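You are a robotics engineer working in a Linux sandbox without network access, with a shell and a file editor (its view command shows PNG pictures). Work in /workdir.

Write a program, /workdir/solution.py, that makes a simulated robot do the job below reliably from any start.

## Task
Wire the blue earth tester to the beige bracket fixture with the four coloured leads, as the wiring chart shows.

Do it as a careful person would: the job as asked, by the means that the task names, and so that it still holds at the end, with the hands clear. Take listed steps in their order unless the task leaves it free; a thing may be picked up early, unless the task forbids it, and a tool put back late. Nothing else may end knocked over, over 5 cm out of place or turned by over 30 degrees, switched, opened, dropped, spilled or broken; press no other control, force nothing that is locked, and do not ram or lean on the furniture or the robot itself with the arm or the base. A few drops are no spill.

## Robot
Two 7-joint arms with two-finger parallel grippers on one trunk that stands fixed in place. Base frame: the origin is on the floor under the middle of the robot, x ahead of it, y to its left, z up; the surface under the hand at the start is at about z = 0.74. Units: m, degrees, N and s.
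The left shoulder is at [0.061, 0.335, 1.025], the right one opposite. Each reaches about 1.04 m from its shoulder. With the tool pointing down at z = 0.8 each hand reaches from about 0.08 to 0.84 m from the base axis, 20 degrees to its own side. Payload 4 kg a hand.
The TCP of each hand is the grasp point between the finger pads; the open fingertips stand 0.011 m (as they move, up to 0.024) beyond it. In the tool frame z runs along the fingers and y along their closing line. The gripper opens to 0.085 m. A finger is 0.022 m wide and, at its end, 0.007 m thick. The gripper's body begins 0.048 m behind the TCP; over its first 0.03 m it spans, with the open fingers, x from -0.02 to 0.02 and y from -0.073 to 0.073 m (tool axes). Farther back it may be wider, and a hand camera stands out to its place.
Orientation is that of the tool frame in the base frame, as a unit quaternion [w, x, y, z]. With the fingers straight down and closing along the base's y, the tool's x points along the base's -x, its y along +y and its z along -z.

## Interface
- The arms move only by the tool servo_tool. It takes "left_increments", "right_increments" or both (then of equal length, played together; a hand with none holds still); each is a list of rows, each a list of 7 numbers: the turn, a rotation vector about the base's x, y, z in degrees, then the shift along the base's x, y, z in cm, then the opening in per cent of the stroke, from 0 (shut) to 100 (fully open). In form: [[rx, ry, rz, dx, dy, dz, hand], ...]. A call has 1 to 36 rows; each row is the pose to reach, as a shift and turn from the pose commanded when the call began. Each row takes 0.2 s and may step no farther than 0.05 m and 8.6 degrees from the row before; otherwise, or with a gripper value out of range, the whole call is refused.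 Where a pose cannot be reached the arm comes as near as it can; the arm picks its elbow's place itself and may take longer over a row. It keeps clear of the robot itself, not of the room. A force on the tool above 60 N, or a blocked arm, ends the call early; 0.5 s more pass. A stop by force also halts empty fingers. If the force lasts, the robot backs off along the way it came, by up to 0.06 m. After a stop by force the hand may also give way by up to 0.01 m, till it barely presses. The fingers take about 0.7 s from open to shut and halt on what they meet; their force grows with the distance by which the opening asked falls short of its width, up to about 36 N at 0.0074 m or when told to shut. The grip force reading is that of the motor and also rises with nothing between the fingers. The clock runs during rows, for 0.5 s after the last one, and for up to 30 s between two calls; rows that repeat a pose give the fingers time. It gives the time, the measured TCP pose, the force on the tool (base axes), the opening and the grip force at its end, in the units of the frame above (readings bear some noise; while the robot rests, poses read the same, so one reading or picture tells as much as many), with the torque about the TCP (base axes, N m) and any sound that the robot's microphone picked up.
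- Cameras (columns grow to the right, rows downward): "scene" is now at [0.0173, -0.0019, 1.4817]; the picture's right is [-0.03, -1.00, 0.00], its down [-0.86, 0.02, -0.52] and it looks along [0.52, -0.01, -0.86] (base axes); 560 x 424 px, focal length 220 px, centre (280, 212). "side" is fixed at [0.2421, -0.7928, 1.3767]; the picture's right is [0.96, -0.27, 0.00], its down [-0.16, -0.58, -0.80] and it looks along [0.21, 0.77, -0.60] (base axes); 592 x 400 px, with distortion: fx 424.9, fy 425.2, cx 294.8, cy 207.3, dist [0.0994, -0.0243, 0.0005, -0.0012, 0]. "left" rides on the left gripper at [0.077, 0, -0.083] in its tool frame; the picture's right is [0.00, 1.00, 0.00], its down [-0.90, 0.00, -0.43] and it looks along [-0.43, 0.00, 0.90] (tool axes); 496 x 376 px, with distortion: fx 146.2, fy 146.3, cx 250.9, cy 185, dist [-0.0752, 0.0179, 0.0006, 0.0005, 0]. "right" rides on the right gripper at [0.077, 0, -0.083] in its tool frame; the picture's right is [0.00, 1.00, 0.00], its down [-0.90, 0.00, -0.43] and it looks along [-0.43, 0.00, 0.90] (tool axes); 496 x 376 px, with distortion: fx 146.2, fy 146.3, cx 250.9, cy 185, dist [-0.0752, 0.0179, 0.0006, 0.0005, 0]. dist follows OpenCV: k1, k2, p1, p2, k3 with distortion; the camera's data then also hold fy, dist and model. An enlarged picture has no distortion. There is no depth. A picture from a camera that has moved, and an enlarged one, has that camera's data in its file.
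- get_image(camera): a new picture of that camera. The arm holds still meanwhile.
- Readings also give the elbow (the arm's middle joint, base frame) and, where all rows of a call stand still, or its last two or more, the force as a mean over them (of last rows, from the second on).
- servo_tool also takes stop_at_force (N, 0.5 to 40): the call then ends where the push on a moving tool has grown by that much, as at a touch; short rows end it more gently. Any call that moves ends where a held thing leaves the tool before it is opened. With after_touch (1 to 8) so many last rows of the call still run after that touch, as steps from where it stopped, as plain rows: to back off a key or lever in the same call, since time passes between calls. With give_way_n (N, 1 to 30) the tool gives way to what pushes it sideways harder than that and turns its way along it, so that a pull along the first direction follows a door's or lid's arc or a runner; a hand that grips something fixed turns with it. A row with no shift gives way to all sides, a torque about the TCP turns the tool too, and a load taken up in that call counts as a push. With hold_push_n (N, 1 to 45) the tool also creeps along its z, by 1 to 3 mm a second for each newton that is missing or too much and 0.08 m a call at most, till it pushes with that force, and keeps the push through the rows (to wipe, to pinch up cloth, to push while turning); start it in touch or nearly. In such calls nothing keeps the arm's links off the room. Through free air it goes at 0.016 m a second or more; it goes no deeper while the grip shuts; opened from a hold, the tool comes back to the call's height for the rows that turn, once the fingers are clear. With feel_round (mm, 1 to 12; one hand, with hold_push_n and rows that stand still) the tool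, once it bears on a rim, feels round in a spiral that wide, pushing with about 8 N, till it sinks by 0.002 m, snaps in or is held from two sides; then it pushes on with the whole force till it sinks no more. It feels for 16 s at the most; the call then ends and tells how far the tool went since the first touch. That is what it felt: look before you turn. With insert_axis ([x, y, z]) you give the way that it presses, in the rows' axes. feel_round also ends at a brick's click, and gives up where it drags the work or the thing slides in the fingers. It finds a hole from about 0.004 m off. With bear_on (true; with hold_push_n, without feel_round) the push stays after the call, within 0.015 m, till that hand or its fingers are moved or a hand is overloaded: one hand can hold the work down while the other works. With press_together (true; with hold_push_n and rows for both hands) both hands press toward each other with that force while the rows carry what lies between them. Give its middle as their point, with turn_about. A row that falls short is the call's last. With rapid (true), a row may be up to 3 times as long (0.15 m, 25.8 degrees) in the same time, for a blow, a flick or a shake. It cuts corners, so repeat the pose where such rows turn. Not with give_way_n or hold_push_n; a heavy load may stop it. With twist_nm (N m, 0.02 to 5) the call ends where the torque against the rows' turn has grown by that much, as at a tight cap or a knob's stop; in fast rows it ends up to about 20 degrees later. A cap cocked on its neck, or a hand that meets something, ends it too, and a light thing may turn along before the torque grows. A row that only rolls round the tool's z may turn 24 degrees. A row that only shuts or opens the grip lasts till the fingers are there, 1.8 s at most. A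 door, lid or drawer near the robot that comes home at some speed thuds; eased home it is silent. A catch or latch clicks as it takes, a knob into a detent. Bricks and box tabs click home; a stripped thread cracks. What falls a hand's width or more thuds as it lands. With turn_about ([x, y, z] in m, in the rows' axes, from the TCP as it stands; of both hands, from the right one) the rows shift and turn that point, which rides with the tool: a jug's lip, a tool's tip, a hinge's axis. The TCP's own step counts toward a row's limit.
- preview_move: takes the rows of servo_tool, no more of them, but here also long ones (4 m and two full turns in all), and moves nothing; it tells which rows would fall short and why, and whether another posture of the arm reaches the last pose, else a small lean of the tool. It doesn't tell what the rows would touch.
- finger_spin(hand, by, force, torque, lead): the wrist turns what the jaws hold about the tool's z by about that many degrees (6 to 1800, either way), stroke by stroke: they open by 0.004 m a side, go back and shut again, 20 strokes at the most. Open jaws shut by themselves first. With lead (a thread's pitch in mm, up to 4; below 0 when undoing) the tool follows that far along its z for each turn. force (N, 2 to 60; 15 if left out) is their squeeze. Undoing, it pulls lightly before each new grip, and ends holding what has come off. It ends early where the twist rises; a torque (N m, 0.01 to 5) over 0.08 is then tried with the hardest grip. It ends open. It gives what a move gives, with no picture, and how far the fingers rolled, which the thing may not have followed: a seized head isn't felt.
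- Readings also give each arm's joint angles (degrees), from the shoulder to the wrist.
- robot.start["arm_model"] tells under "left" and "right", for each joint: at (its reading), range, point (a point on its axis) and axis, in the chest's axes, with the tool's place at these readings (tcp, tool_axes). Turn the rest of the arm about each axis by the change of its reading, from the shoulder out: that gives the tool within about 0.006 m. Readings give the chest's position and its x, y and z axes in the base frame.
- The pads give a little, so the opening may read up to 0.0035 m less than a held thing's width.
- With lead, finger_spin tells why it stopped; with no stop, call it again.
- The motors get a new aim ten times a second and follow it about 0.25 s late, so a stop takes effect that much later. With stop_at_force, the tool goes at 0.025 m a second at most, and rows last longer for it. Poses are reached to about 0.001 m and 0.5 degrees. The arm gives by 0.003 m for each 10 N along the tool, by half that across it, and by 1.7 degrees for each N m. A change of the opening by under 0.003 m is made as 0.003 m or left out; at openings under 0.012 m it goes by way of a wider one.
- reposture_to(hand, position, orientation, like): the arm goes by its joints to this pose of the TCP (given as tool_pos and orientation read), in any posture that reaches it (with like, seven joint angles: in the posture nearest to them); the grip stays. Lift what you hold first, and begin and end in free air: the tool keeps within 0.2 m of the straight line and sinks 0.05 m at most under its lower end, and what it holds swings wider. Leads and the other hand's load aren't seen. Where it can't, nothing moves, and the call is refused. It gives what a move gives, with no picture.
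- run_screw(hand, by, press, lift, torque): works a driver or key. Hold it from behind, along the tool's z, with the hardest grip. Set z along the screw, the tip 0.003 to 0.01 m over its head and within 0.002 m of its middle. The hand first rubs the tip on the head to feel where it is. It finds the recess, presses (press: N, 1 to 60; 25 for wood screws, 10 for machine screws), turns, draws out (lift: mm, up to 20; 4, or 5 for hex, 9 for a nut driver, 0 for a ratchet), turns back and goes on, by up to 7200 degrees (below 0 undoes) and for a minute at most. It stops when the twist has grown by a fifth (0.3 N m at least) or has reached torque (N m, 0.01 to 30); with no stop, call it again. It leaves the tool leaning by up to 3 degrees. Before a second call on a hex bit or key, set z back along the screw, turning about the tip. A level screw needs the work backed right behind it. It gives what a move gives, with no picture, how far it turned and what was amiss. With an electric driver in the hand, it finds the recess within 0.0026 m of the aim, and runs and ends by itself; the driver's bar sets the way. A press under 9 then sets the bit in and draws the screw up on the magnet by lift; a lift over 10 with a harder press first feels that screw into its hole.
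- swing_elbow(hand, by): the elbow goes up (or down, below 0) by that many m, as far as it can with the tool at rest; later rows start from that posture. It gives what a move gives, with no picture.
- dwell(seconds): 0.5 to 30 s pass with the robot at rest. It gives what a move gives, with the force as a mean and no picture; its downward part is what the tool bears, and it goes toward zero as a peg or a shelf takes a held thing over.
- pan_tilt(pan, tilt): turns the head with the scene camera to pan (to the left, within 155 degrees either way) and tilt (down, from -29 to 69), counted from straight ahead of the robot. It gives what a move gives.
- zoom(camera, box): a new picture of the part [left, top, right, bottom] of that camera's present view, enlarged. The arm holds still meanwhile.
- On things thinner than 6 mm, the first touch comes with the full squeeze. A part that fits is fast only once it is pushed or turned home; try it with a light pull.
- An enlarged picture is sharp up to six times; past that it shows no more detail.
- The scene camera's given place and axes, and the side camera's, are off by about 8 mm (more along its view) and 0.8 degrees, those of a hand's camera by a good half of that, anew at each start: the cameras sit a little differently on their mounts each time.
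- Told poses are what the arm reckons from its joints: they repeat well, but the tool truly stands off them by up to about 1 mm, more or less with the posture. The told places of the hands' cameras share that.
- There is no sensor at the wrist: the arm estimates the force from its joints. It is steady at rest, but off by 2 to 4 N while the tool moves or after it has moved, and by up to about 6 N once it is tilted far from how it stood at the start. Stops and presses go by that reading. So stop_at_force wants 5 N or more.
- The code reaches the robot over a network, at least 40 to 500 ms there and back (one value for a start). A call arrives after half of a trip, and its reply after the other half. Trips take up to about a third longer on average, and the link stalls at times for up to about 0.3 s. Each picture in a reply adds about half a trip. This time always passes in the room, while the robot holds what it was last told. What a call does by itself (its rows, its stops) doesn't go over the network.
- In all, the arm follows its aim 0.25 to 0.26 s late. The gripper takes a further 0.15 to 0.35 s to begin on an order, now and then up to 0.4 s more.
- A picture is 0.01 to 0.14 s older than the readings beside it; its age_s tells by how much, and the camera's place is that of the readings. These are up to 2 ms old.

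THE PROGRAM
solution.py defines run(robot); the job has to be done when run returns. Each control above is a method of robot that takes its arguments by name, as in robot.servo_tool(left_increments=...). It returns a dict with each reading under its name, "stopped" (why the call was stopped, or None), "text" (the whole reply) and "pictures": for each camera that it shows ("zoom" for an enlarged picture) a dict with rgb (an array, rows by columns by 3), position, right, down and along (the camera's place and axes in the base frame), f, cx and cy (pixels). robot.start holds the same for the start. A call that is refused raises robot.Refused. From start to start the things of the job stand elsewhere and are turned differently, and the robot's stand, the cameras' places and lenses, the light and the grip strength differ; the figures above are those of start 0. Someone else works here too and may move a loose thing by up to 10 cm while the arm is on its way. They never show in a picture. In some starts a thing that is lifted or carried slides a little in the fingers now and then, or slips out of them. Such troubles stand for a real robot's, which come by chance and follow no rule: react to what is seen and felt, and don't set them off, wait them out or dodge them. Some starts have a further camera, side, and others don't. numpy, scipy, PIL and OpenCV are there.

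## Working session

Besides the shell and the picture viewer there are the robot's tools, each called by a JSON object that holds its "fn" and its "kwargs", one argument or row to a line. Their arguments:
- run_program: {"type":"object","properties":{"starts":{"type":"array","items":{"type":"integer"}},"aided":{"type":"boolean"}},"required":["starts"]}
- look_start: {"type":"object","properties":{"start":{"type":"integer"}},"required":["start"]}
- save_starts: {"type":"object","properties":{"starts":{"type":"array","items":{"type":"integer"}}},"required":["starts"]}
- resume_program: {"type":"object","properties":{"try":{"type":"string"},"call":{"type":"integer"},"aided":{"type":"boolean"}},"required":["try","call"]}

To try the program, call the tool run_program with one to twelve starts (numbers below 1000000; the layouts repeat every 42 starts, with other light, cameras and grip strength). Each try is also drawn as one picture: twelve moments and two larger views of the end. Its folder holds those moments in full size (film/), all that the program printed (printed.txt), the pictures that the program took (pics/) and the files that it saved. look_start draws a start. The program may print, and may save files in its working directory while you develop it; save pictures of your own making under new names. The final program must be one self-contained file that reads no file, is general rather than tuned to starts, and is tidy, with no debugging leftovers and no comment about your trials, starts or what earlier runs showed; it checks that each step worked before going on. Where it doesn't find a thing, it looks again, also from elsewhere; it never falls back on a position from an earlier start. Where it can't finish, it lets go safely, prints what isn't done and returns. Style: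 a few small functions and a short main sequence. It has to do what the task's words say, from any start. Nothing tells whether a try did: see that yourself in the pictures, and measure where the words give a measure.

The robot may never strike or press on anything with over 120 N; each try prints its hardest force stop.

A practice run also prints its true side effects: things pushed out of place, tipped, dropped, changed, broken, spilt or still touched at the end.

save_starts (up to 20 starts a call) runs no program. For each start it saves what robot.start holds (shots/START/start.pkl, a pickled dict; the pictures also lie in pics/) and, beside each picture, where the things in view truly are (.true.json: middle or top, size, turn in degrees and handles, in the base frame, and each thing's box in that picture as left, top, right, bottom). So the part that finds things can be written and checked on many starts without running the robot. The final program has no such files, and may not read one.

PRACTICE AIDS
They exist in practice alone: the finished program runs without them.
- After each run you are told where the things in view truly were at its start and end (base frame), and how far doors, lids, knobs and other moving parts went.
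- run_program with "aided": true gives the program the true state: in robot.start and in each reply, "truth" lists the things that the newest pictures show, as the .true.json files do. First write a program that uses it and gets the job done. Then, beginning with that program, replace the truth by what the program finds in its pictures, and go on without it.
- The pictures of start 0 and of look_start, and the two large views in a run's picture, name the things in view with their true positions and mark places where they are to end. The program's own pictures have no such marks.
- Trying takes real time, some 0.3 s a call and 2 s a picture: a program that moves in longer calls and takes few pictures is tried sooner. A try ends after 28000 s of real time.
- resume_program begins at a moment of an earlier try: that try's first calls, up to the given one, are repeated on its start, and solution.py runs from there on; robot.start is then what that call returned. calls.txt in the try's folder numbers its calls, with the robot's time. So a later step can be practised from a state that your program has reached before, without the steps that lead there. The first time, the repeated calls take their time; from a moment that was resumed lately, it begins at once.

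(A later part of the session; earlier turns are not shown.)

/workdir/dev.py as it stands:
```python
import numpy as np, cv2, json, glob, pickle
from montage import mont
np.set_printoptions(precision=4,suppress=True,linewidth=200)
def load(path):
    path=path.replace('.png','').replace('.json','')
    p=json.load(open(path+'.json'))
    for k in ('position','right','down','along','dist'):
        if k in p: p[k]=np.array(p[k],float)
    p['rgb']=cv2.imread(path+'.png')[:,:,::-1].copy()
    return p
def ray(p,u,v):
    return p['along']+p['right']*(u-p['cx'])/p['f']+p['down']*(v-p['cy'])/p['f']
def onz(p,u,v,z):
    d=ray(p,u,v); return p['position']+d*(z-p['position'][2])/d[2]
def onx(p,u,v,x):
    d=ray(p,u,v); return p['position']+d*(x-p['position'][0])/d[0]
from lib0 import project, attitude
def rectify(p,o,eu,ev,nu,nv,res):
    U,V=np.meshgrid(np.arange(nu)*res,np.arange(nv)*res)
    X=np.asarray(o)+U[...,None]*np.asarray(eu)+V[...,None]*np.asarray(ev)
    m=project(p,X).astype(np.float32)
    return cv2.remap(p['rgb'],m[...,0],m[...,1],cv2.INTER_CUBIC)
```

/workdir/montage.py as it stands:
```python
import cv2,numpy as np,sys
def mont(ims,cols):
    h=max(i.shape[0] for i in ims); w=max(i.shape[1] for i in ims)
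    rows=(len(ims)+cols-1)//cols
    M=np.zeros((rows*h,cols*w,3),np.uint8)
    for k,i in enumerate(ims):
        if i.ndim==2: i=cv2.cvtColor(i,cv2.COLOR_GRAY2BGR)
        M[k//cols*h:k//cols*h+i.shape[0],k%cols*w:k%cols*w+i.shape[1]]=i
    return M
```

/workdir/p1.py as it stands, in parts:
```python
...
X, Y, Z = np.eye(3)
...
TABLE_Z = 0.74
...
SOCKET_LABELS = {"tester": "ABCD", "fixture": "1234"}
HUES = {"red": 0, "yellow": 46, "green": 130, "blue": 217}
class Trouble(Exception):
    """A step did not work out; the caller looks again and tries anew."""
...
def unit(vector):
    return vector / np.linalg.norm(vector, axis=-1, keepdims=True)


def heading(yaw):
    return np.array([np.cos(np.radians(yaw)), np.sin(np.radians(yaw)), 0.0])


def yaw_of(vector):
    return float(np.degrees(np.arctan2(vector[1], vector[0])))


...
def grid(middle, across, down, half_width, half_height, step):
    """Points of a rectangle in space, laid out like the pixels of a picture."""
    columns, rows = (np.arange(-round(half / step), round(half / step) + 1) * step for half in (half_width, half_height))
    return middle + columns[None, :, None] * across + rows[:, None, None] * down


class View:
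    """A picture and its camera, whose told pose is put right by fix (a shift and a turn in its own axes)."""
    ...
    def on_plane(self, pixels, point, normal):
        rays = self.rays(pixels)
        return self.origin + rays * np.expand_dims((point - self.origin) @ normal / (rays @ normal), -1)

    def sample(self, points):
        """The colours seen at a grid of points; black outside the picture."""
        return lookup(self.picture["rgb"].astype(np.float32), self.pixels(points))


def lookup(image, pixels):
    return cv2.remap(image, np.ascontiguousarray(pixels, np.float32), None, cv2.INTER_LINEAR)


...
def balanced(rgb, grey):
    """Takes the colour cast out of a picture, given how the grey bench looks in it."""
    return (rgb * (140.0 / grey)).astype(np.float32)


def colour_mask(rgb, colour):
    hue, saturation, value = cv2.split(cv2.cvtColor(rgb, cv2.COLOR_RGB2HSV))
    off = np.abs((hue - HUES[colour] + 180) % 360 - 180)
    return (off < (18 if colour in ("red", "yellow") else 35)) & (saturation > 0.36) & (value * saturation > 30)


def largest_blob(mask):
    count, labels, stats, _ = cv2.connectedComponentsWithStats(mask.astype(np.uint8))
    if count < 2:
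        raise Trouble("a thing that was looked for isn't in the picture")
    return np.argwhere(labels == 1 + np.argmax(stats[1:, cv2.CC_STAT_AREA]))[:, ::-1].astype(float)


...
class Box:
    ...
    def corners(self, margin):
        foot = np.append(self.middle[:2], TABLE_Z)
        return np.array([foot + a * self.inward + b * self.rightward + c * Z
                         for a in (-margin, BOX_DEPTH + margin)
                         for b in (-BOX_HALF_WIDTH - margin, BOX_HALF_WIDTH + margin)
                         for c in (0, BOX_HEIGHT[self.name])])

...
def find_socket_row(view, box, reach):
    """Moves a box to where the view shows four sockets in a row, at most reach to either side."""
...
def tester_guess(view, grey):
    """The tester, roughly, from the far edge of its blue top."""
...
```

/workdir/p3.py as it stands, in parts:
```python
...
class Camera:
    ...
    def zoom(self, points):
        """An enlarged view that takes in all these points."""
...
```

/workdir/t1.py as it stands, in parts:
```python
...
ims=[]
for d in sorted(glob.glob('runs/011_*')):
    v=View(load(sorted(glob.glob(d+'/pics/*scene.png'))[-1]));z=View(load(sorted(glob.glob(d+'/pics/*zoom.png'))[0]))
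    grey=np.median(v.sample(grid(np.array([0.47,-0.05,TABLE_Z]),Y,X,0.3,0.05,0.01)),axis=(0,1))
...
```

View /workdir/view/a.png

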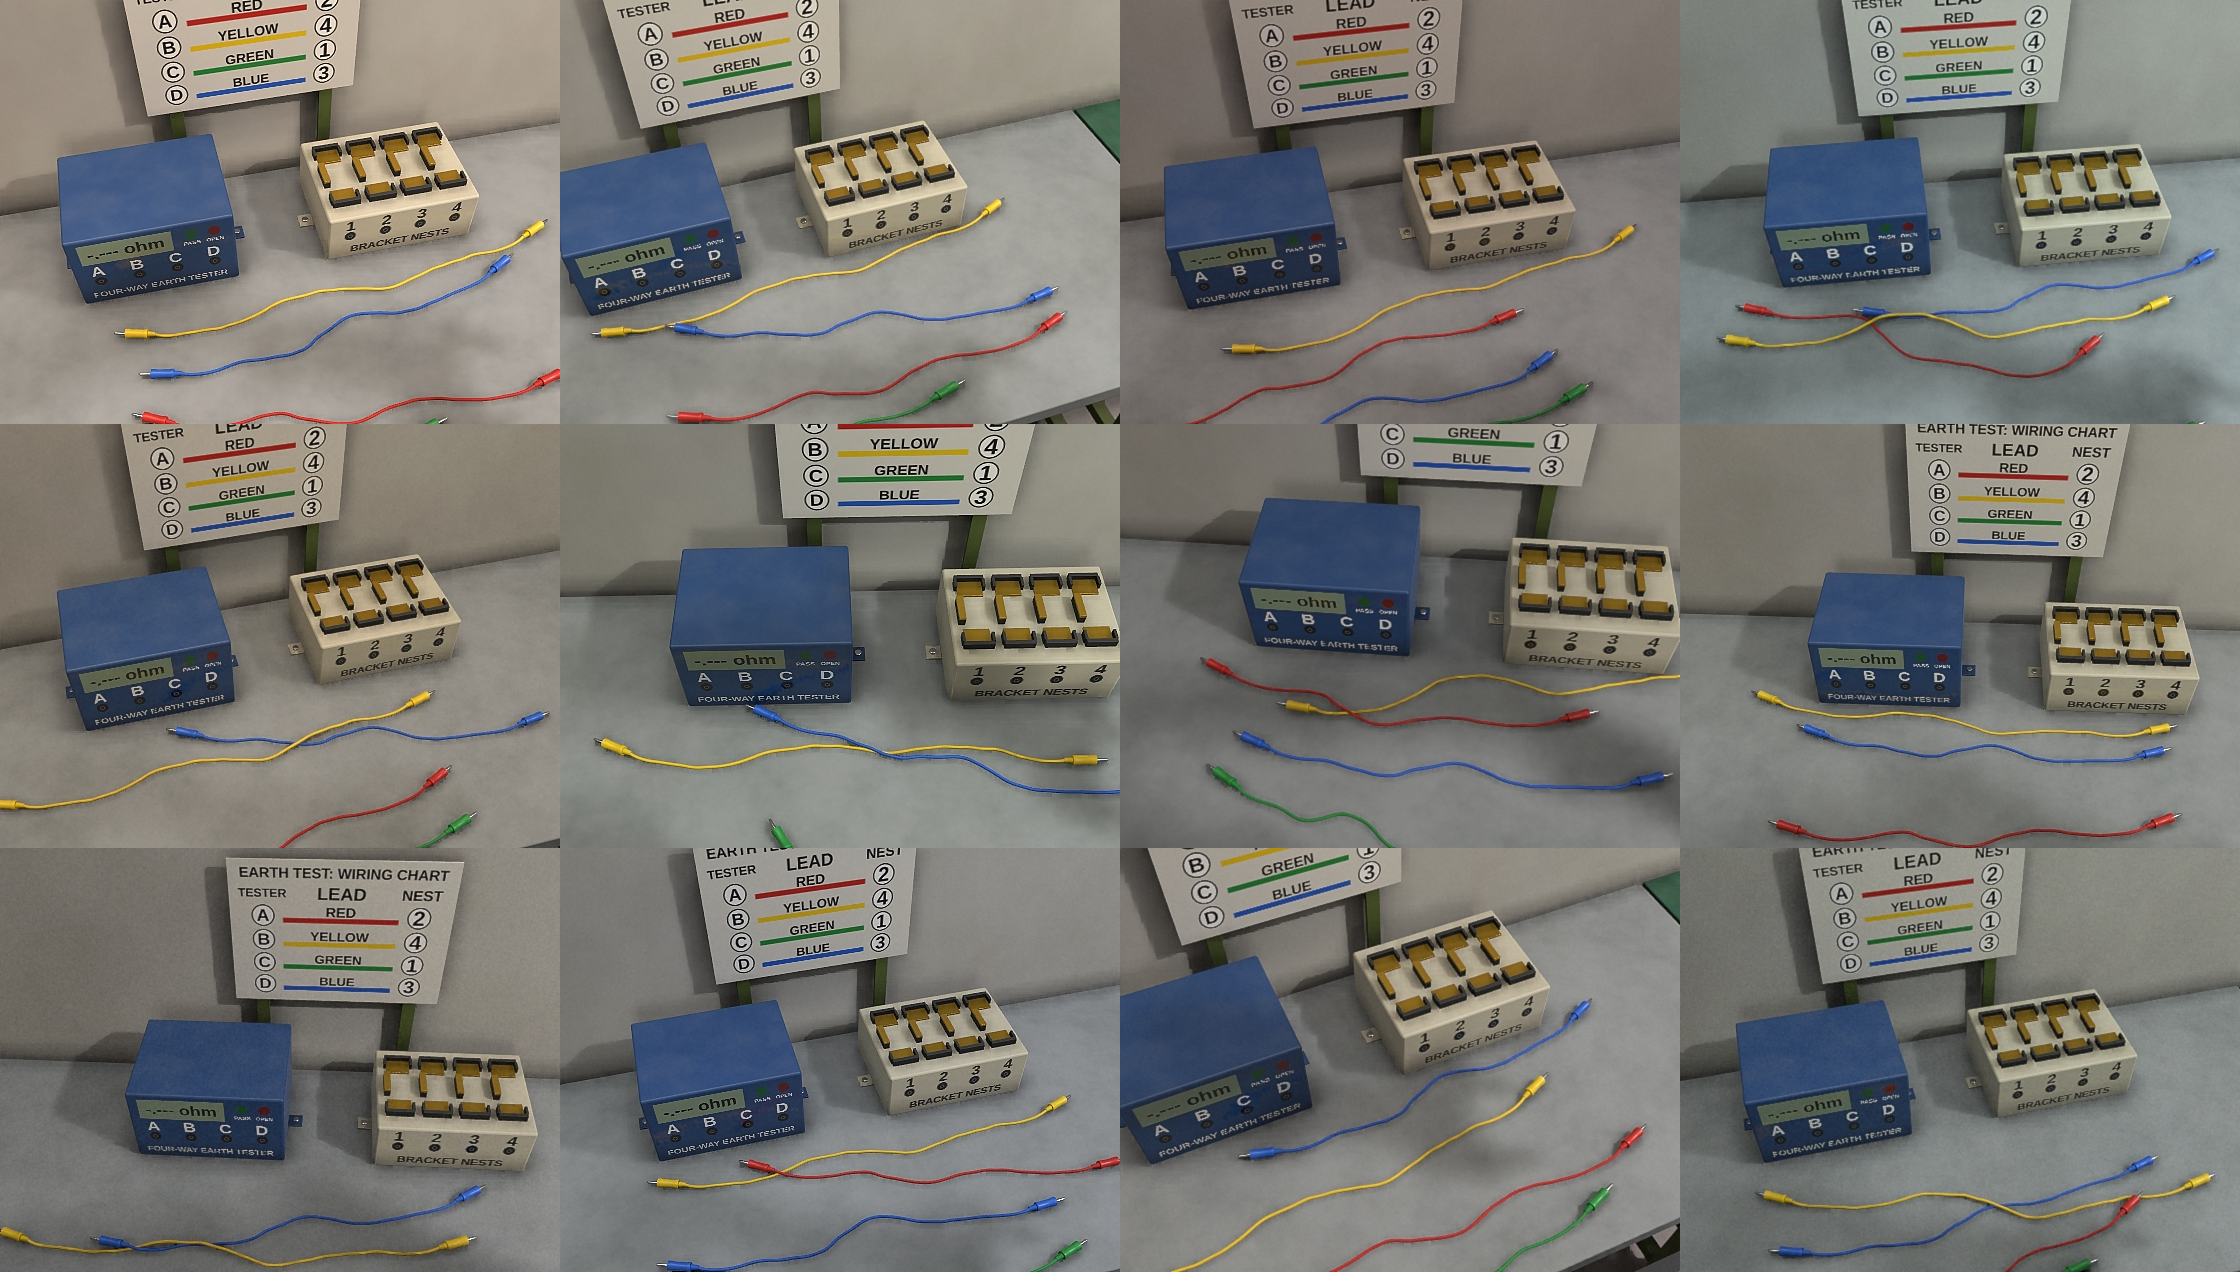

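View /workdir/view/b.png

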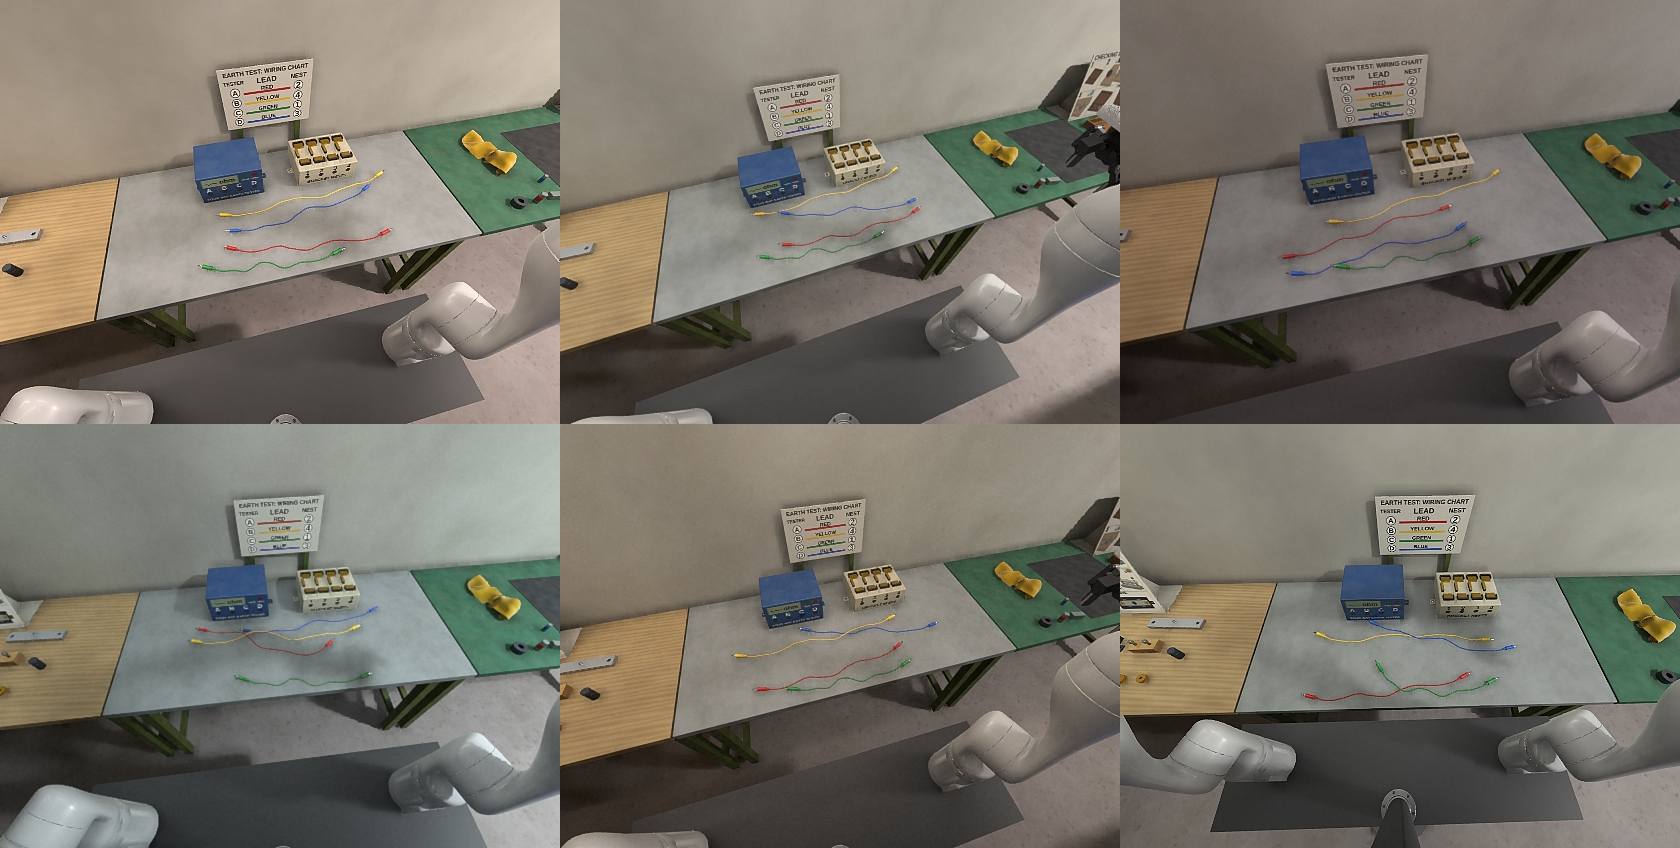

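```bash
cd /workdir
cat > p2.py <<'E'


# ---------------------------------------------------------------- the chart

def glyph(ink):
    """A character's shape, whatever its size."""
    left, top, width, height = cv2.boundingRect(ink)
    shape = cv2.resize(ink[top:top + height, left:left + width].astype(np.float32), (20, 20), interpolation=cv2.INTER_AREA)
    shape = cv2.GaussianBlur(shape, (0, 0), 1.2).ravel()
    return unit(shape - shape.mean())


def ringed_glyph(patch):
    """The character inside the ring that fills most of this patch."""
    ink = cv2.threshold(patch.astype(np.uint8), 0, 1, cv2.THRESH_BINARY_INV + cv2.THRESH_OTSU)[1]
    ring = cv2.convexHull(largest_blob(cv2.dilate(ink, np.ones((2, 2)))).astype(np.int32))
    depth = cv2.distanceTransform(cv2.fillConvexPoly(np.zeros_like(ink), ring, 1), cv2.DIST_L2, 5)
    return glyph(ink * (depth > 0.25 * depth.max()))


def name_glyphs(shapes, characters):
    printed = [glyph(cv2.putText(np.zeros((100, 100), np.uint8), character, (15, 80), cv2.FONT_HERSHEY_SIMPLEX, 2.6, 1, 11))
               for character in characters]
    scores = np.array(shapes) @ np.array(printed).T
    order = linear_sum_assignment(-scores)[1]
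    print(scores.round(2)) if DEBUG else None
    if np.median(scores[range(len(order)), order]) < 0.55:
        raise Trouble("the chart can't be read")
    return [characters[k] for k in order]


def read_chart(view, points):
    """Which socket of each box each lead goes to. A row is a ringed letter, a coloured bar and a ringed digit."""
    chart = view.sample(points)
    chart = balanced(chart, np.median(chart, axis=(0, 1)))
    shapes = {"tester": [], "fixture": []}
    for colour in HUES:
        bar = largest_blob(colour_mask(chart, colour))
        middle, length = bar.mean(axis=0), np.ptp(bar[:, 0])
        for name, side in (("tester", -1), ("fixture", 1)):
            pixels = grid(middle + [0.68 * side * length, 0], X[:2], Y[:2], 0.145 * length, 0.135 * length, 0.5)
            shapes[name].append(ringed_glyph(lookup(chart[..., 1], pixels).clip(0, 255)))
    return {(colour, name): label for name in shapes
            for colour, label in zip(HUES, name_glyphs(shapes[name], SOCKET_LABELS[name]))}
E
cat > t3.py <<'E'
from dev import *
DEBUG=False
exec(open('p1.py').read());exec(open('p2.py').read())
ims=[]
for d in sorted(glob.glob('runs/011_*')):
    whole=View(load(d+'/pics/004_scene') if glob.glob(d+'/pics/004_scene*') else load(sorted(glob.glob(d+'/pics/*scene.png'))[1]))
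    grey=np.median(whole.sample(grid(np.array([0.47, 0, TABLE_Z]), Y, X, 0.3, 0.05, 0.01)), axis=(0, 1))
    t=tester_guess(whole,grey)
    v=View(load(sorted(glob.glob(d+'/pics/*zoom.png'))[0]))
    t=find_socket_row(v,t,0.03)[0]
    mid=t.middle-0.175*Y
    pts=grid(mid+0.2*X+0.22*Z,-Y,-Z,0.2,0.14,0.001)
    ims.append(v.sample(pts).astype(np.uint8)[:,:,::-1])
    try: print(d,t.middle,''.join(read_chart(v,pts).values()))
    except Exception as e: print(d,repr(e))
cv2.imwrite('view/a.png',mont(ims,4))
E
python3 t3.py
```

```text
runs/011_start46 [0.6333 0.0178 0.785 ] ABCD1423
runs/011_start50 Trouble("the chart can't be read")
runs/011_start54 Trouble("the chart can't be read")
runs/011_start57 Trouble("the chart can't be read")
runs/011_start62 Trouble("the chart can't be read")
runs/011_start64 Trouble("the chart can't be read")
runs/011_start66 Trouble("a thing that was looked for isn't in the picture")
runs/011_start67 [0.7575 0.127  0.785 ] ABCD2413
runs/011_start71 [0.6969 0.1612 0.785 ] ABCD2431
runs/011_start72 Trouble("the chart can't be read")
runs/011_start74 Trouble("a thing that was looked for isn't in the picture")
runs/011_start82 Trouble("the chart can't be read")<string>:99: RuntimeWarning: divide by zero encountered in divide
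<string>:99: RuntimeWarning: invalid value encountered in multiply
```

View /workdir/view/a.png

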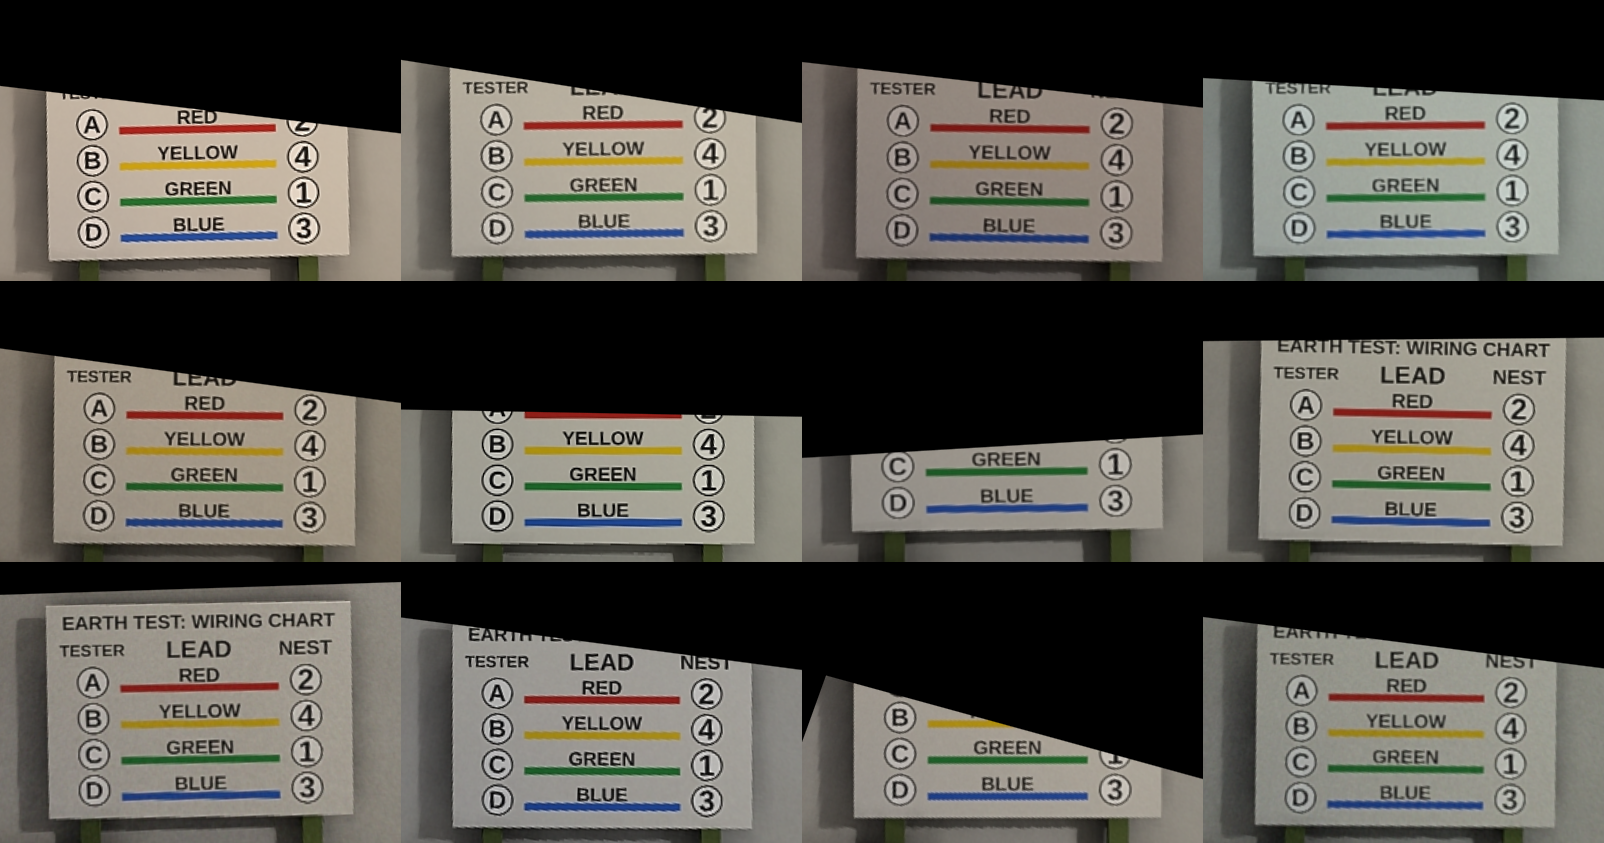

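```bash
cd /workdir; python3 - <<'E'
s=open('p2.py').read()
a=s.index('def ringed_glyph');b=s.index('def name_glyphs')
s=s[:a]+'''def ringed_glyph(chart, place, radius):
    """The character inside the ring of this radius near this place."""
    patch = lookup(chart, grid(place, X[:2], Y[:2], 1.7 * radius, 1.7 * radius, radius / 30))
    distance = np.linalg.norm(grid(0, X, Y, 34, 34, 1), axis=-1)
    ring = (np.abs(distance - 30) > 2.5).astype(np.float32)
    scores = cv2.matchTemplate(patch, ring, cv2.TM_CCOEFF_NORMED, mask=(np.abs(distance - 29) < 6).astype(np.uint8))
    left, top = cv2.minMaxLoc(scores)[3]
    inside = patch[top:top + 69, left:left + 69]
    return glyph(((inside < np.mean(np.percentile(inside[distance < 25], [5, 95]))) & (distance < 25)).astype(np.uint8))


'''+s[b:]
s=s.replace('''            pixels = grid(middle + [0.68 * side * length, 0], X[:2], Y[:2], 0.145 * length, 0.135 * length, 0.5)
            shapes[name].append(ringed_glyph(lookup(chart[..., 1], pixels).clip(0, 255)))
''','''            shapes[name].append(ringed_glyph(chart.mean(axis=2), middle + length * np.array([0.675 * side, -0.025]), 0.097 * length))
''')
open('p2.py','w').write(s)
E
sed -i 's/pts=grid(mid+0.2\*X+0.22\*Z,-Y,-Z,0.2,0.14,0.001)/pts=grid(mid+0.2*X+0.18*Z,-Y,-Z,0.16,0.085,0.001)/; s/DEBUG=False/DEBUG=True/' t3.py; python3 t3.py 2>&1 | tail -62; python3 -c "import cv2,PIL;print(cv2.__version__,PIL.__version__)"
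```

```text
 [-0.49  0.77  0.64  0.99]]
[[ 0.    0.9   0.35 -0.35]
 [ 0.39 -0.11  0.24  0.74]
 [-0.05  0.49  0.16  0.19]
 [ 0.41  0.49  0.74 -0.18]]
runs/011_start57 [0.7081 0.0677 0.785 ] ABCD2413
[[ 0.91 -0.28 -0.16 -0.24]
 [-0.23  0.94  0.49  0.69]
 [-0.38  0.49  0.94  0.53]
 [-0.47  0.75  0.64  0.99]]
[[ 0.07  0.91  0.28 -0.39]
 [ 0.31 -0.08  0.2   0.76]
 [ 0.04  0.51  0.16  0.23]
 [ 0.39  0.49  0.76 -0.12]]
runs/011_start62 [ 0.6761 -0.026   0.785 ] ABCD2413
[[ 0.36 -0.13 -0.04 -0.12]
 [-0.16  0.9   0.43  0.59]
 [-0.42  0.51  0.93  0.54]
 [-0.47  0.76  0.6   0.99]]
[[ 0.11 -0.01  0.11  0.64]
 [ 0.33 -0.06  0.21  0.79]
 [-0.09  0.49  0.14  0.12]
 [ 0.41  0.52  0.73 -0.15]]
runs/011_start64 [0.539  0.0786 0.785 ] ABCD4123
runs/011_start66 Trouble("a thing that was looked for isn't in the picture")
[[ 0.91 -0.31 -0.16 -0.26]
 [-0.25  0.94  0.5   0.66]
 [-0.41  0.46  0.94  0.48]
 [-0.46  0.75  0.66  0.98]]
[[ 0.05  0.89  0.31 -0.31]
 [ 0.3  -0.03  0.22  0.73]
 [ 0.    0.52  0.21  0.18]
 [ 0.36  0.46  0.78 -0.12]]
runs/011_start67 [0.7575 0.127  0.785 ] ABCD2413
[[ 0.91 -0.21 -0.15 -0.23]
 [-0.23  0.92  0.48  0.68]
 [-0.38  0.46  0.96  0.51]
 [-0.44  0.75  0.6   0.99]]
[[-0.06  0.89  0.31 -0.32]
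 [ 0.31 -0.06  0.22  0.75]
 [-0.05  0.48  0.16  0.16]
 [ 0.45  0.62  0.61 -0.23]]
runs/011_start71 [0.6969 0.1612 0.785 ] ABCD2431
[[ 0.93 -0.3  -0.2  -0.27]
 [-0.23  0.93  0.49  0.69]
 [-0.38  0.48  0.96  0.56]
 [-0.49  0.71  0.63  0.96]]
[[ 0.01  0.89  0.29 -0.39]
 [ 0.29 -0.09  0.2   0.76]
 [-0.04  0.49  0.15  0.14]
 [ 0.43  0.55  0.73 -0.11]]
runs/011_start72 [ 0.6789 -0.0443  0.785 ] ABCD2413
runs/011_start74 Trouble("a thing that was looked for isn't in the picture")
[[ 0.89 -0.28 -0.2  -0.24]
 [-0.23  0.94  0.53  0.68]
 [-0.4   0.45  0.95  0.49]
 [-0.51  0.75  0.61  0.98]]
[[ 0.06  0.89  0.32 -0.36]
 [ 0.4  -0.07  0.26  0.67]
 [-0.03  0.47  0.16  0.18]
 [ 0.4   0.5   0.77 -0.16]]
runs/011_start82 [ 0.6766 -0.0166  0.785 ] ABCD2413
4.12.0 12.3.0
```

```bash
cd /workdir; python3 - <<'E'
s=open('p2.py').read()
a=s.index('def name_glyphs');b=s.index('def read_chart')
s=s[:a]+'''def name_glyphs(shapes, characters):
    """Deals the characters out to the shapes that they look most like."""
    printed = [[glyph(cv2.putText(np.zeros((100, 100), np.uint8), character, (15, 80), font, 2.6, 1, 9)) for character in characters]
               for font in (cv2.FONT_HERSHEY_DUPLEX, cv2.FONT_HERSHEY_COMPLEX)]
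    scores = (np.array(printed) @ np.array(shapes).T).max(axis=0).T
    order = linear_sum_assignment(-scores)[1]
    print(scores.round(2)) if DEBUG else None
    if scores[range(len(order)), order].min() < 0.55:
        raise Trouble("the chart can't be read")
    return [characters[k] for k in order]


'''+s[b:]
open('p2.py','w').write(s)
E
python3 t3.py 2>&1 | grep -B4 "^runs" | tail -52
```

```text
 [ 0.91  0.51  0.28  0.29]
 [ 0.32  0.63  0.85 -0.07]]
runs/011_start50 [0.6927 0.0168 0.785 ] ABCD2413
--
[[ 0.34  0.9   0.42 -0.13]
 [ 0.34 -0.08  0.27  0.8 ]
 [ 0.9   0.58  0.35  0.37]
 [ 0.31  0.62  0.85 -0.05]]
runs/011_start54 [0.6831 0.0273 0.785 ] ABCD2413
--
[[ 0.31  0.89  0.43 -0.16]
 [ 0.33 -0.07  0.27  0.75]
 [ 0.91  0.54  0.3   0.32]
 [ 0.35  0.6   0.86 -0.01]]
runs/011_start57 [0.7081 0.0677 0.785 ] ABCD2413
--
[[ 0.28  0.89  0.41 -0.22]
 [ 0.28 -0.04  0.25  0.81]
 [ 0.95  0.57  0.3   0.37]
 [ 0.33  0.58  0.85  0.05]]
runs/011_start62 [ 0.6761 -0.026   0.785 ] ABCD2413
[[ 0.31 -0.06 -0.05 -0.04]
 [-0.23  0.88  0.38  0.57]
 [-0.3   0.51  0.92  0.52]
 [-0.46  0.76  0.56  0.97]]
runs/011_start64 Trouble("the chart can't be read")
runs/011_start66 Trouble("a thing that was looked for isn't in the picture")
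--
[[ 0.27  0.87  0.41 -0.16]
 [ 0.28  0.01  0.27  0.78]
 [ 0.92  0.58  0.34  0.33]
 [ 0.31  0.56  0.84  0.06]]
runs/011_start67 [0.7575 0.127  0.785 ] ABCD2413
--
[[ 0.35  0.87  0.44 -0.15]
 [ 0.27 -0.02  0.27  0.78]
 [ 0.91  0.53  0.3   0.3 ]
 [ 0.4   0.63  0.78 -0.06]]
runs/011_start71 [0.6969 0.1612 0.785 ] ABCD2413
--
[[ 0.27  0.87  0.43 -0.23]
 [ 0.26 -0.05  0.25  0.82]
 [ 0.9   0.54  0.28  0.28]
 [ 0.39  0.56  0.83  0.04]]
runs/011_start72 [ 0.6789 -0.0443  0.785 ] ABCD2413
runs/011_start74 Trouble("a thing that was looked for isn't in the picture")
--
[[ 0.25  0.87  0.41 -0.2 ]
 [ 0.34 -0.03  0.27  0.76]
 [ 0.91  0.53  0.31  0.32]
 [ 0.35  0.58  0.84  0.02]]
runs/011_start82 [ 0.6766 -0.0166  0.785 ] ABCD2413
```

```bash
cd /workdir; sed -i '/if DEBUG else None/d' p2.py; cat >> p2.py <<'E'


# ---------------------------------------------------------------- plugs and leads

PIN, BARREL, PLUG_LENGTH = 0.016, 0.0305, 0.041     # lengths, each from the barrel's front
FLANGE = 0.0072                                     # radius of the barrel's two ends
PLUG_Z = TABLE_Z + 0.0065                           # of a lying plug's axis
FLANKS = [(0.001, FLANGE), (0.003, FLANGE), (0.005, FLANGE), (0.011, 0.0065), (0.016, 0.0065), (0.021, 0.0065),
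          (0.0275, FLANGE), (0.0285, FLANGE), (0.0295, FLANGE), (0.034, 0.0041), (0.037, 0.0037), (0.04, 0.0033)]


@dataclass
class Plug:
    colour: str
    front: np.ndarray       # where the pin leaves the barrel
    axis: np.ndarray        # the way that the pin points

    def at(self, behind):
        return self.front - np.multiply.outer(behind, self.axis)

    @property
    def frame(self):
        across = unit(np.cross(Z, self.axis))
        return np.stack([self.axis, across, np.cross(self.axis, across)], axis=1)

    def outline(self, eye):
        """Points of the plug's outline as seen from eye, and the way outward at each."""
        ray = unit(self.at(BARREL / 2) - eye)
        across = unit(np.cross(ray, self.axis))
        foremost = np.cross(across, self.axis) * np.sign(ray @ self.axis)
        marks = [(behind, radius, side * across) for behind, radius in FLANKS for side in (-1, 1)]
        marks += [(0, FLANGE, np.cos(angle) * foremost + np.sin(angle) * across) for angle in np.linspace(-1, 1, 13)]
        marks += [(BARREL, FLANGE - 0.0003, side * np.sin(angle) * across - np.cos(angle) * foremost)
                  for angle in (0.85, 1.0, 1.15) for side in (-1, 1)]
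        points = np.array([self.at(behind) + radius * spoke for behind, radius, spoke in marks])
        outward = np.array([np.cross(np.cross(self.axis, spoke), ray) for _, _, spoke in marks])
        return points, unit(outward * np.sign(((points - self.at(BARREL / 2)) * outward).sum(axis=1, keepdims=True)))


def strength(rgb, colour):
    """How strongly each pixel has this colour."""
    red, green, blue = cv2.split(rgb.astype(np.float32))
    return {"red": red - (green + blue) / 2, "yellow": (red + green) / 2 - blue,
            "green": green - (red + blue) / 2, "blue": blue - (red + green) / 2}[colour]


def fit_plug(view, guess, spread, visible=None):
    """Fits the plug's outline to the colour edges in a view. spread tells how far the guess may be off:
    along, across and over its axis (m), and in pitch and yaw (degrees)."""
    image = cv2.GaussianBlur(strength(view.picture["rgb"], guess.colour), (0, 0), 1.2)
    frame, pivot = guess.frame, guess.at(BARREL / 2)

    def moved(points, values):
        turn = Rotation.from_rotvec(frame[:, 1:] @ (values[3:] * spread[3:]), degrees=True)
        return pivot + frame @ (values[:3] * spread[:3]) + turn.apply(points - pivot)

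    points, outward = guess.outline(view.origin)
    values = np.zeros(5)
    for reach in (0.005, 0.004, 0.002, 0.001):
        keep = slice(None) if visible is None else visible(moved(points, values))
        start = moved(points[keep], values)
        steps = np.linspace(-reach, reach, round(reach / 0.00005) + 1)
        lines = view.pixels(start[:, None] + steps[:, None] * outward[keep, None])
        falls = -np.gradient(lookup(image, lines), axis=1)
        rows, best = np.arange(len(lines)), (falls * (1 - 0.5 * (steps / reach) ** 2)).argmax(axis=1)
        edges, normals = lines[rows, best], unit(lines[:, -1] - lines[:, 0])
        clear = np.clip(falls[rows, best] / 2.5, 0, 1)
        scale = view.picture["f"] / np.linalg.norm(pivot - view.origin)

        def gaps(values):
            return ((view.pixels(moved(points[keep], values)) - edges) * normals).sum(axis=1) / scale

        values = least_squares(lambda values: np.r_[clear * gaps(values) / (0.2 * reach), values], values, loss="cauchy").x
    front, tail = moved(guess.at(np.array([0, 1.0])), values)
    good = clear * (np.abs(gaps(values)) < 0.0004)
    return Plug(guess.colour, front, unit(front - tail)), good.mean()


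class TopView:
    """Where each colour lies on the bench, as seen from straight above."""
    STEP = 0.0015

    def __init__(self, views, middle, half_depth, half_width, boxes):
        self.points = grid(np.append(middle[:2], TABLE_Z + 0.005), X, Y, half_depth, half_width, self.STEP)
        self.masks = {colour: np.zeros(self.points.shape[:2], np.float32) for colour in HUES}
        for view in views:
            rgb = view.sample(self.points)
            open_bench = (rgb.min(axis=2) > 0).astype(np.uint8)
            for box in boxes:
                shadow = self.cells(view.on_plane(view.pixels(box.corners(0.002)), self.points[0, 0], Z))
                cv2.fillConvexPoly(open_bench, cv2.convexHull(shadow.round().astype(np.int32)), 0)
            rgb = balanced(rgb, np.median(rgb[open_bench > 0], axis=0))
            for colour, mask in self.masks.items():
                mask[colour_mask(rgb, colour) & (open_bench > 0)] = 1
        self.rooms = {colour: self.STEP * cv2.distanceTransform((sum(self.masks.values()) == mask).astype(np.uint8), cv2.DIST_L2, 5)
                      for colour, mask in self.masks.items()}

    def cells(self, points):
        return (points - self.points[0, 0])[..., :2] / self.STEP

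    def room(self, colour, points):
        """The least distance from these points to a lead of another colour."""
        cells = self.cells(points).clip(0, np.array(self.points.shape[1::-1]) - 1)
        return float(lookup(self.rooms[colour], cells[None]).min())

    def plugs(self, colour):
        """The plugs of this colour: a barrel with a boot behind it and nothing of its colour before or beside it."""
        offsets = grid(0, X, Y, 0.033, 0.033, self.STEP)
        yaws, scores = np.arange(0, 360, 10), []
        for yaw in yaws:
            behind, aside = BARREL / 2 - offsets @ heading(yaw), np.abs(offsets @ heading(yaw + 90))
            barrel = (behind > 0) & (behind < BARREL) & (aside < 0.0065)
            boot = (behind > BARREL) & (behind < PLUG_LENGTH + 0.004) & (aside < 0.003)
            around = (behind > -0.012) & (behind < BARREL) & (aside < 0.014) & ((behind < -0.002) | (aside > 0.009))
            pattern = 0.8 * barrel / barrel.sum() + 0.2 * boot / boot.sum() - 0.7 * around / around.sum()
            scores.append(cv2.filter2D(self.masks[colour], -1, pattern, borderType=cv2.BORDER_CONSTANT))
        best, found = np.max(scores, axis=0), []
        while best.max() > 0.62 and len(found) < 2:
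            row, column = np.unravel_index(best.argmax(), best.shape)
            axis = heading(yaws[np.argmax([score[row, column] for score in scores])])
            found.append(Plug(colour, np.append(self.points[row, column, :2], PLUG_Z) + BARREL / 2 * axis, axis))
            found[-1].score = best.max()
            cv2.circle(best, (int(column), int(row)), round(0.02 / self.STEP), 0, -1)
        self.rest = best.max()
        return found

    def trace(self, colour, start, yaw):
        """Follows a cable from start for as long as it is seen; gives points 1 cm apart."""
        mask, path = cv2.GaussianBlur(self.masks[colour], (0, 0), 1.3), [start]
        turns, ahead = np.arange(-48, 49, 4), np.arange(0.004, 0.033, 0.002)
        while len(path) < 70:
            ways = np.array([heading(yaw + turn) for turn in turns])
            seen = lookup(mask, self.cells(path[-1] + ways[:, None] * ahead[:, None]))
            support = np.average(seen, axis=1, weights=np.exp(-ahead / 0.012)) * np.cos(np.radians(turns))
            if support.max() < 0.04:
                break
            yaw += turns[support.argmax()]
            path.append(path[-1] + 0.01 * heading(yaw))
        return np.array(path)
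E
cat > t4.py <<'E'
from dev import *
import time
exec(open('p1.py').read());exec(open('p2.py').read())
ims=[]
for d in sorted(glob.glob('runs/011_*')):
    whole=View(load(sorted(glob.glob(d+'/pics/*scene.png'))[1]))
    grey=np.median(whole.sample(grid(np.array([0.47, 0, TABLE_Z]), Y, X, 0.3, 0.05, 0.01)), axis=(0, 1))
    t=tester_guess(whole,grey)
    zs=sorted(glob.glob(d+'/pics/*zoom.png'))
    v=View(load(zs[0]))
    t=find_socket_row(v,t,0.03)[0]; f=find_socket_row(v,Box('fixture',t.middle-0.37*Y),0.1)[0]
    mid=(t.middle+f.middle)/2
    t0=time.time()
    top=TopView([View(load(z)) for z in zs[1:]],mid-0.09*X,0.26,0.58,[t,f])
    im=np.zeros(top.points.shape,np.uint8)
    for c,b in zip(HUES,[(0,0,255),(0,255,255),(0,255,0),(255,100,0)]): im[top.masks[c]>0]=b
    out=[]
    for c in HUES:
        ps=top.plugs(c); out.append((c,[round(float(p.score),2) for p in ps],round(float(top.rest),2)))
        for k,p in enumerate(ps):
            cv2.line(im,*[tuple(top.cells(q).round().astype(int).tolist()) for q in (p.front,p.front+0.03*p.axis)],(255,255,255),1)
            path=top.trace(c,p.at(PLUG_LENGTH),yaw_of(-p.axis)); out.append(len(path))
            if k==0:
              for q in path: cv2.circle(im,tuple(top.cells(q).round().astype(int).tolist()),1,(255,255,255),-1)
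    print(d[-2:],out,round(time.time()-t0,1))
    ims.append(im.transpose(1,0,2)[::-1,::-1].copy())
cv2.imwrite('view/a.png',mont(ims,3))
E
python3 t4.py
```

```text
46 [('red', [0.97, 0.94], 0.75), 53, 53, ('yellow', [0.98, 0.98], 0.81), 63, 63, ('green', [0.88, 0.88], 0.65), 42, 43, ('blue', [0.98, 0.97], 0.75), 53, 53] 1.9
50 [('red', [1.0, 0.99], 0.76), 53, 53, ('yellow', [0.99, 0.99], 0.84), 64, 64, ('green', [0.93, 0.88], 0.68), 43, 43, ('blue', [0.99, 0.99], 0.76), 53, 53] 1.9
54 [('red', [0.98, 0.98], 0.76), 53, 53, ('yellow', [0.99, 0.99], 0.84), 63, 63, ('green', [0.95, 0.91], 0.66), 43, 43, ('blue', [0.96, 0.96], 0.74), 53, 53] 1.9
57 [('red', [1.0, 0.97], 0.77), 53, 53, ('yellow', [1.0, 0.99], 0.81), 64, 63, ('green', [0.91, 0.85], 0.66), 43, 43, ('blue', [0.98, 0.85], 0.81), 54, 54] 2.0
62 [('red', [0.95, 0.93], 0.72), 52, 52, ('yellow', [1.0, 0.99], 0.83), 62, 62, ('green', [0.93, 0.92], 0.64), 42, 42, ('blue', [0.99, 0.99], 0.75), 52, 52] 2.1
64 [('red', [0.94, 0.9], 0.71), 52, 52, ('yellow', [1.0, 0.97], 0.77), 62, 62, ('green', [0.92, 0.84], 0.65), 42, 42, ('blue', [0.98, 0.94], 0.72), 52, 52] 2.0
66 [('red', [0.99, 0.98], 0.75), 54, 54, ('yellow', [0.99, 0.99], 0.85), 65, 65, ('green', [0.97, 0.91], 0.69), 44, 44, ('blue', [1.0, 0.99], 0.76), 54, 54] 2.0
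67 [('red', [0.98, 0.98], 0.73), 52, 52, ('yellow', [0.99, 0.98], 0.82), 63, 63, ('green', [0.93, 0.88], 0.65), 42, 42, ('blue', [1.0, 0.99], 0.78), 53, 53] 2.2
71 [('red', [0.96, 0.96], 0.72), 53, 53, ('yellow', [0.99, 0.99], 0.79), 63, 63, ('green', [0.95, 0.91], 0.69), 43, 43, ('blue', [0.97, 0.97], 0.79), 53, 53] 2.0
72 [('red', [0.98, 0.97], 0.77), 52, 52, ('yellow', [0.99, 0.99], 0.79), 62, 62, ('green', [0.9, 0.89], 0.64), 42, 42, ('blue', [0.98, 0.97], 0.73), 52, 52] 1.9
74 [('red', [0.98, 0.97], 0.73), 53, 53, ('yellow', [1.0, 0.98], 0.8), 63, 64, ('green', [0.91, 0.87], 0.63), 43, 43, ('blue', [0.99, 0.75], 0.6), 50, 2] 2.0
82 [('red', [0.98, 0.95], 0.72), 52, 52, ('yellow', [1.0, 1.0], 0.78), 62, 62, ('green', [0.93, 0.87], 0.65), 42, 42, ('blue', [0.99, 0.96], 0.77), 52, 52] 1.9
```

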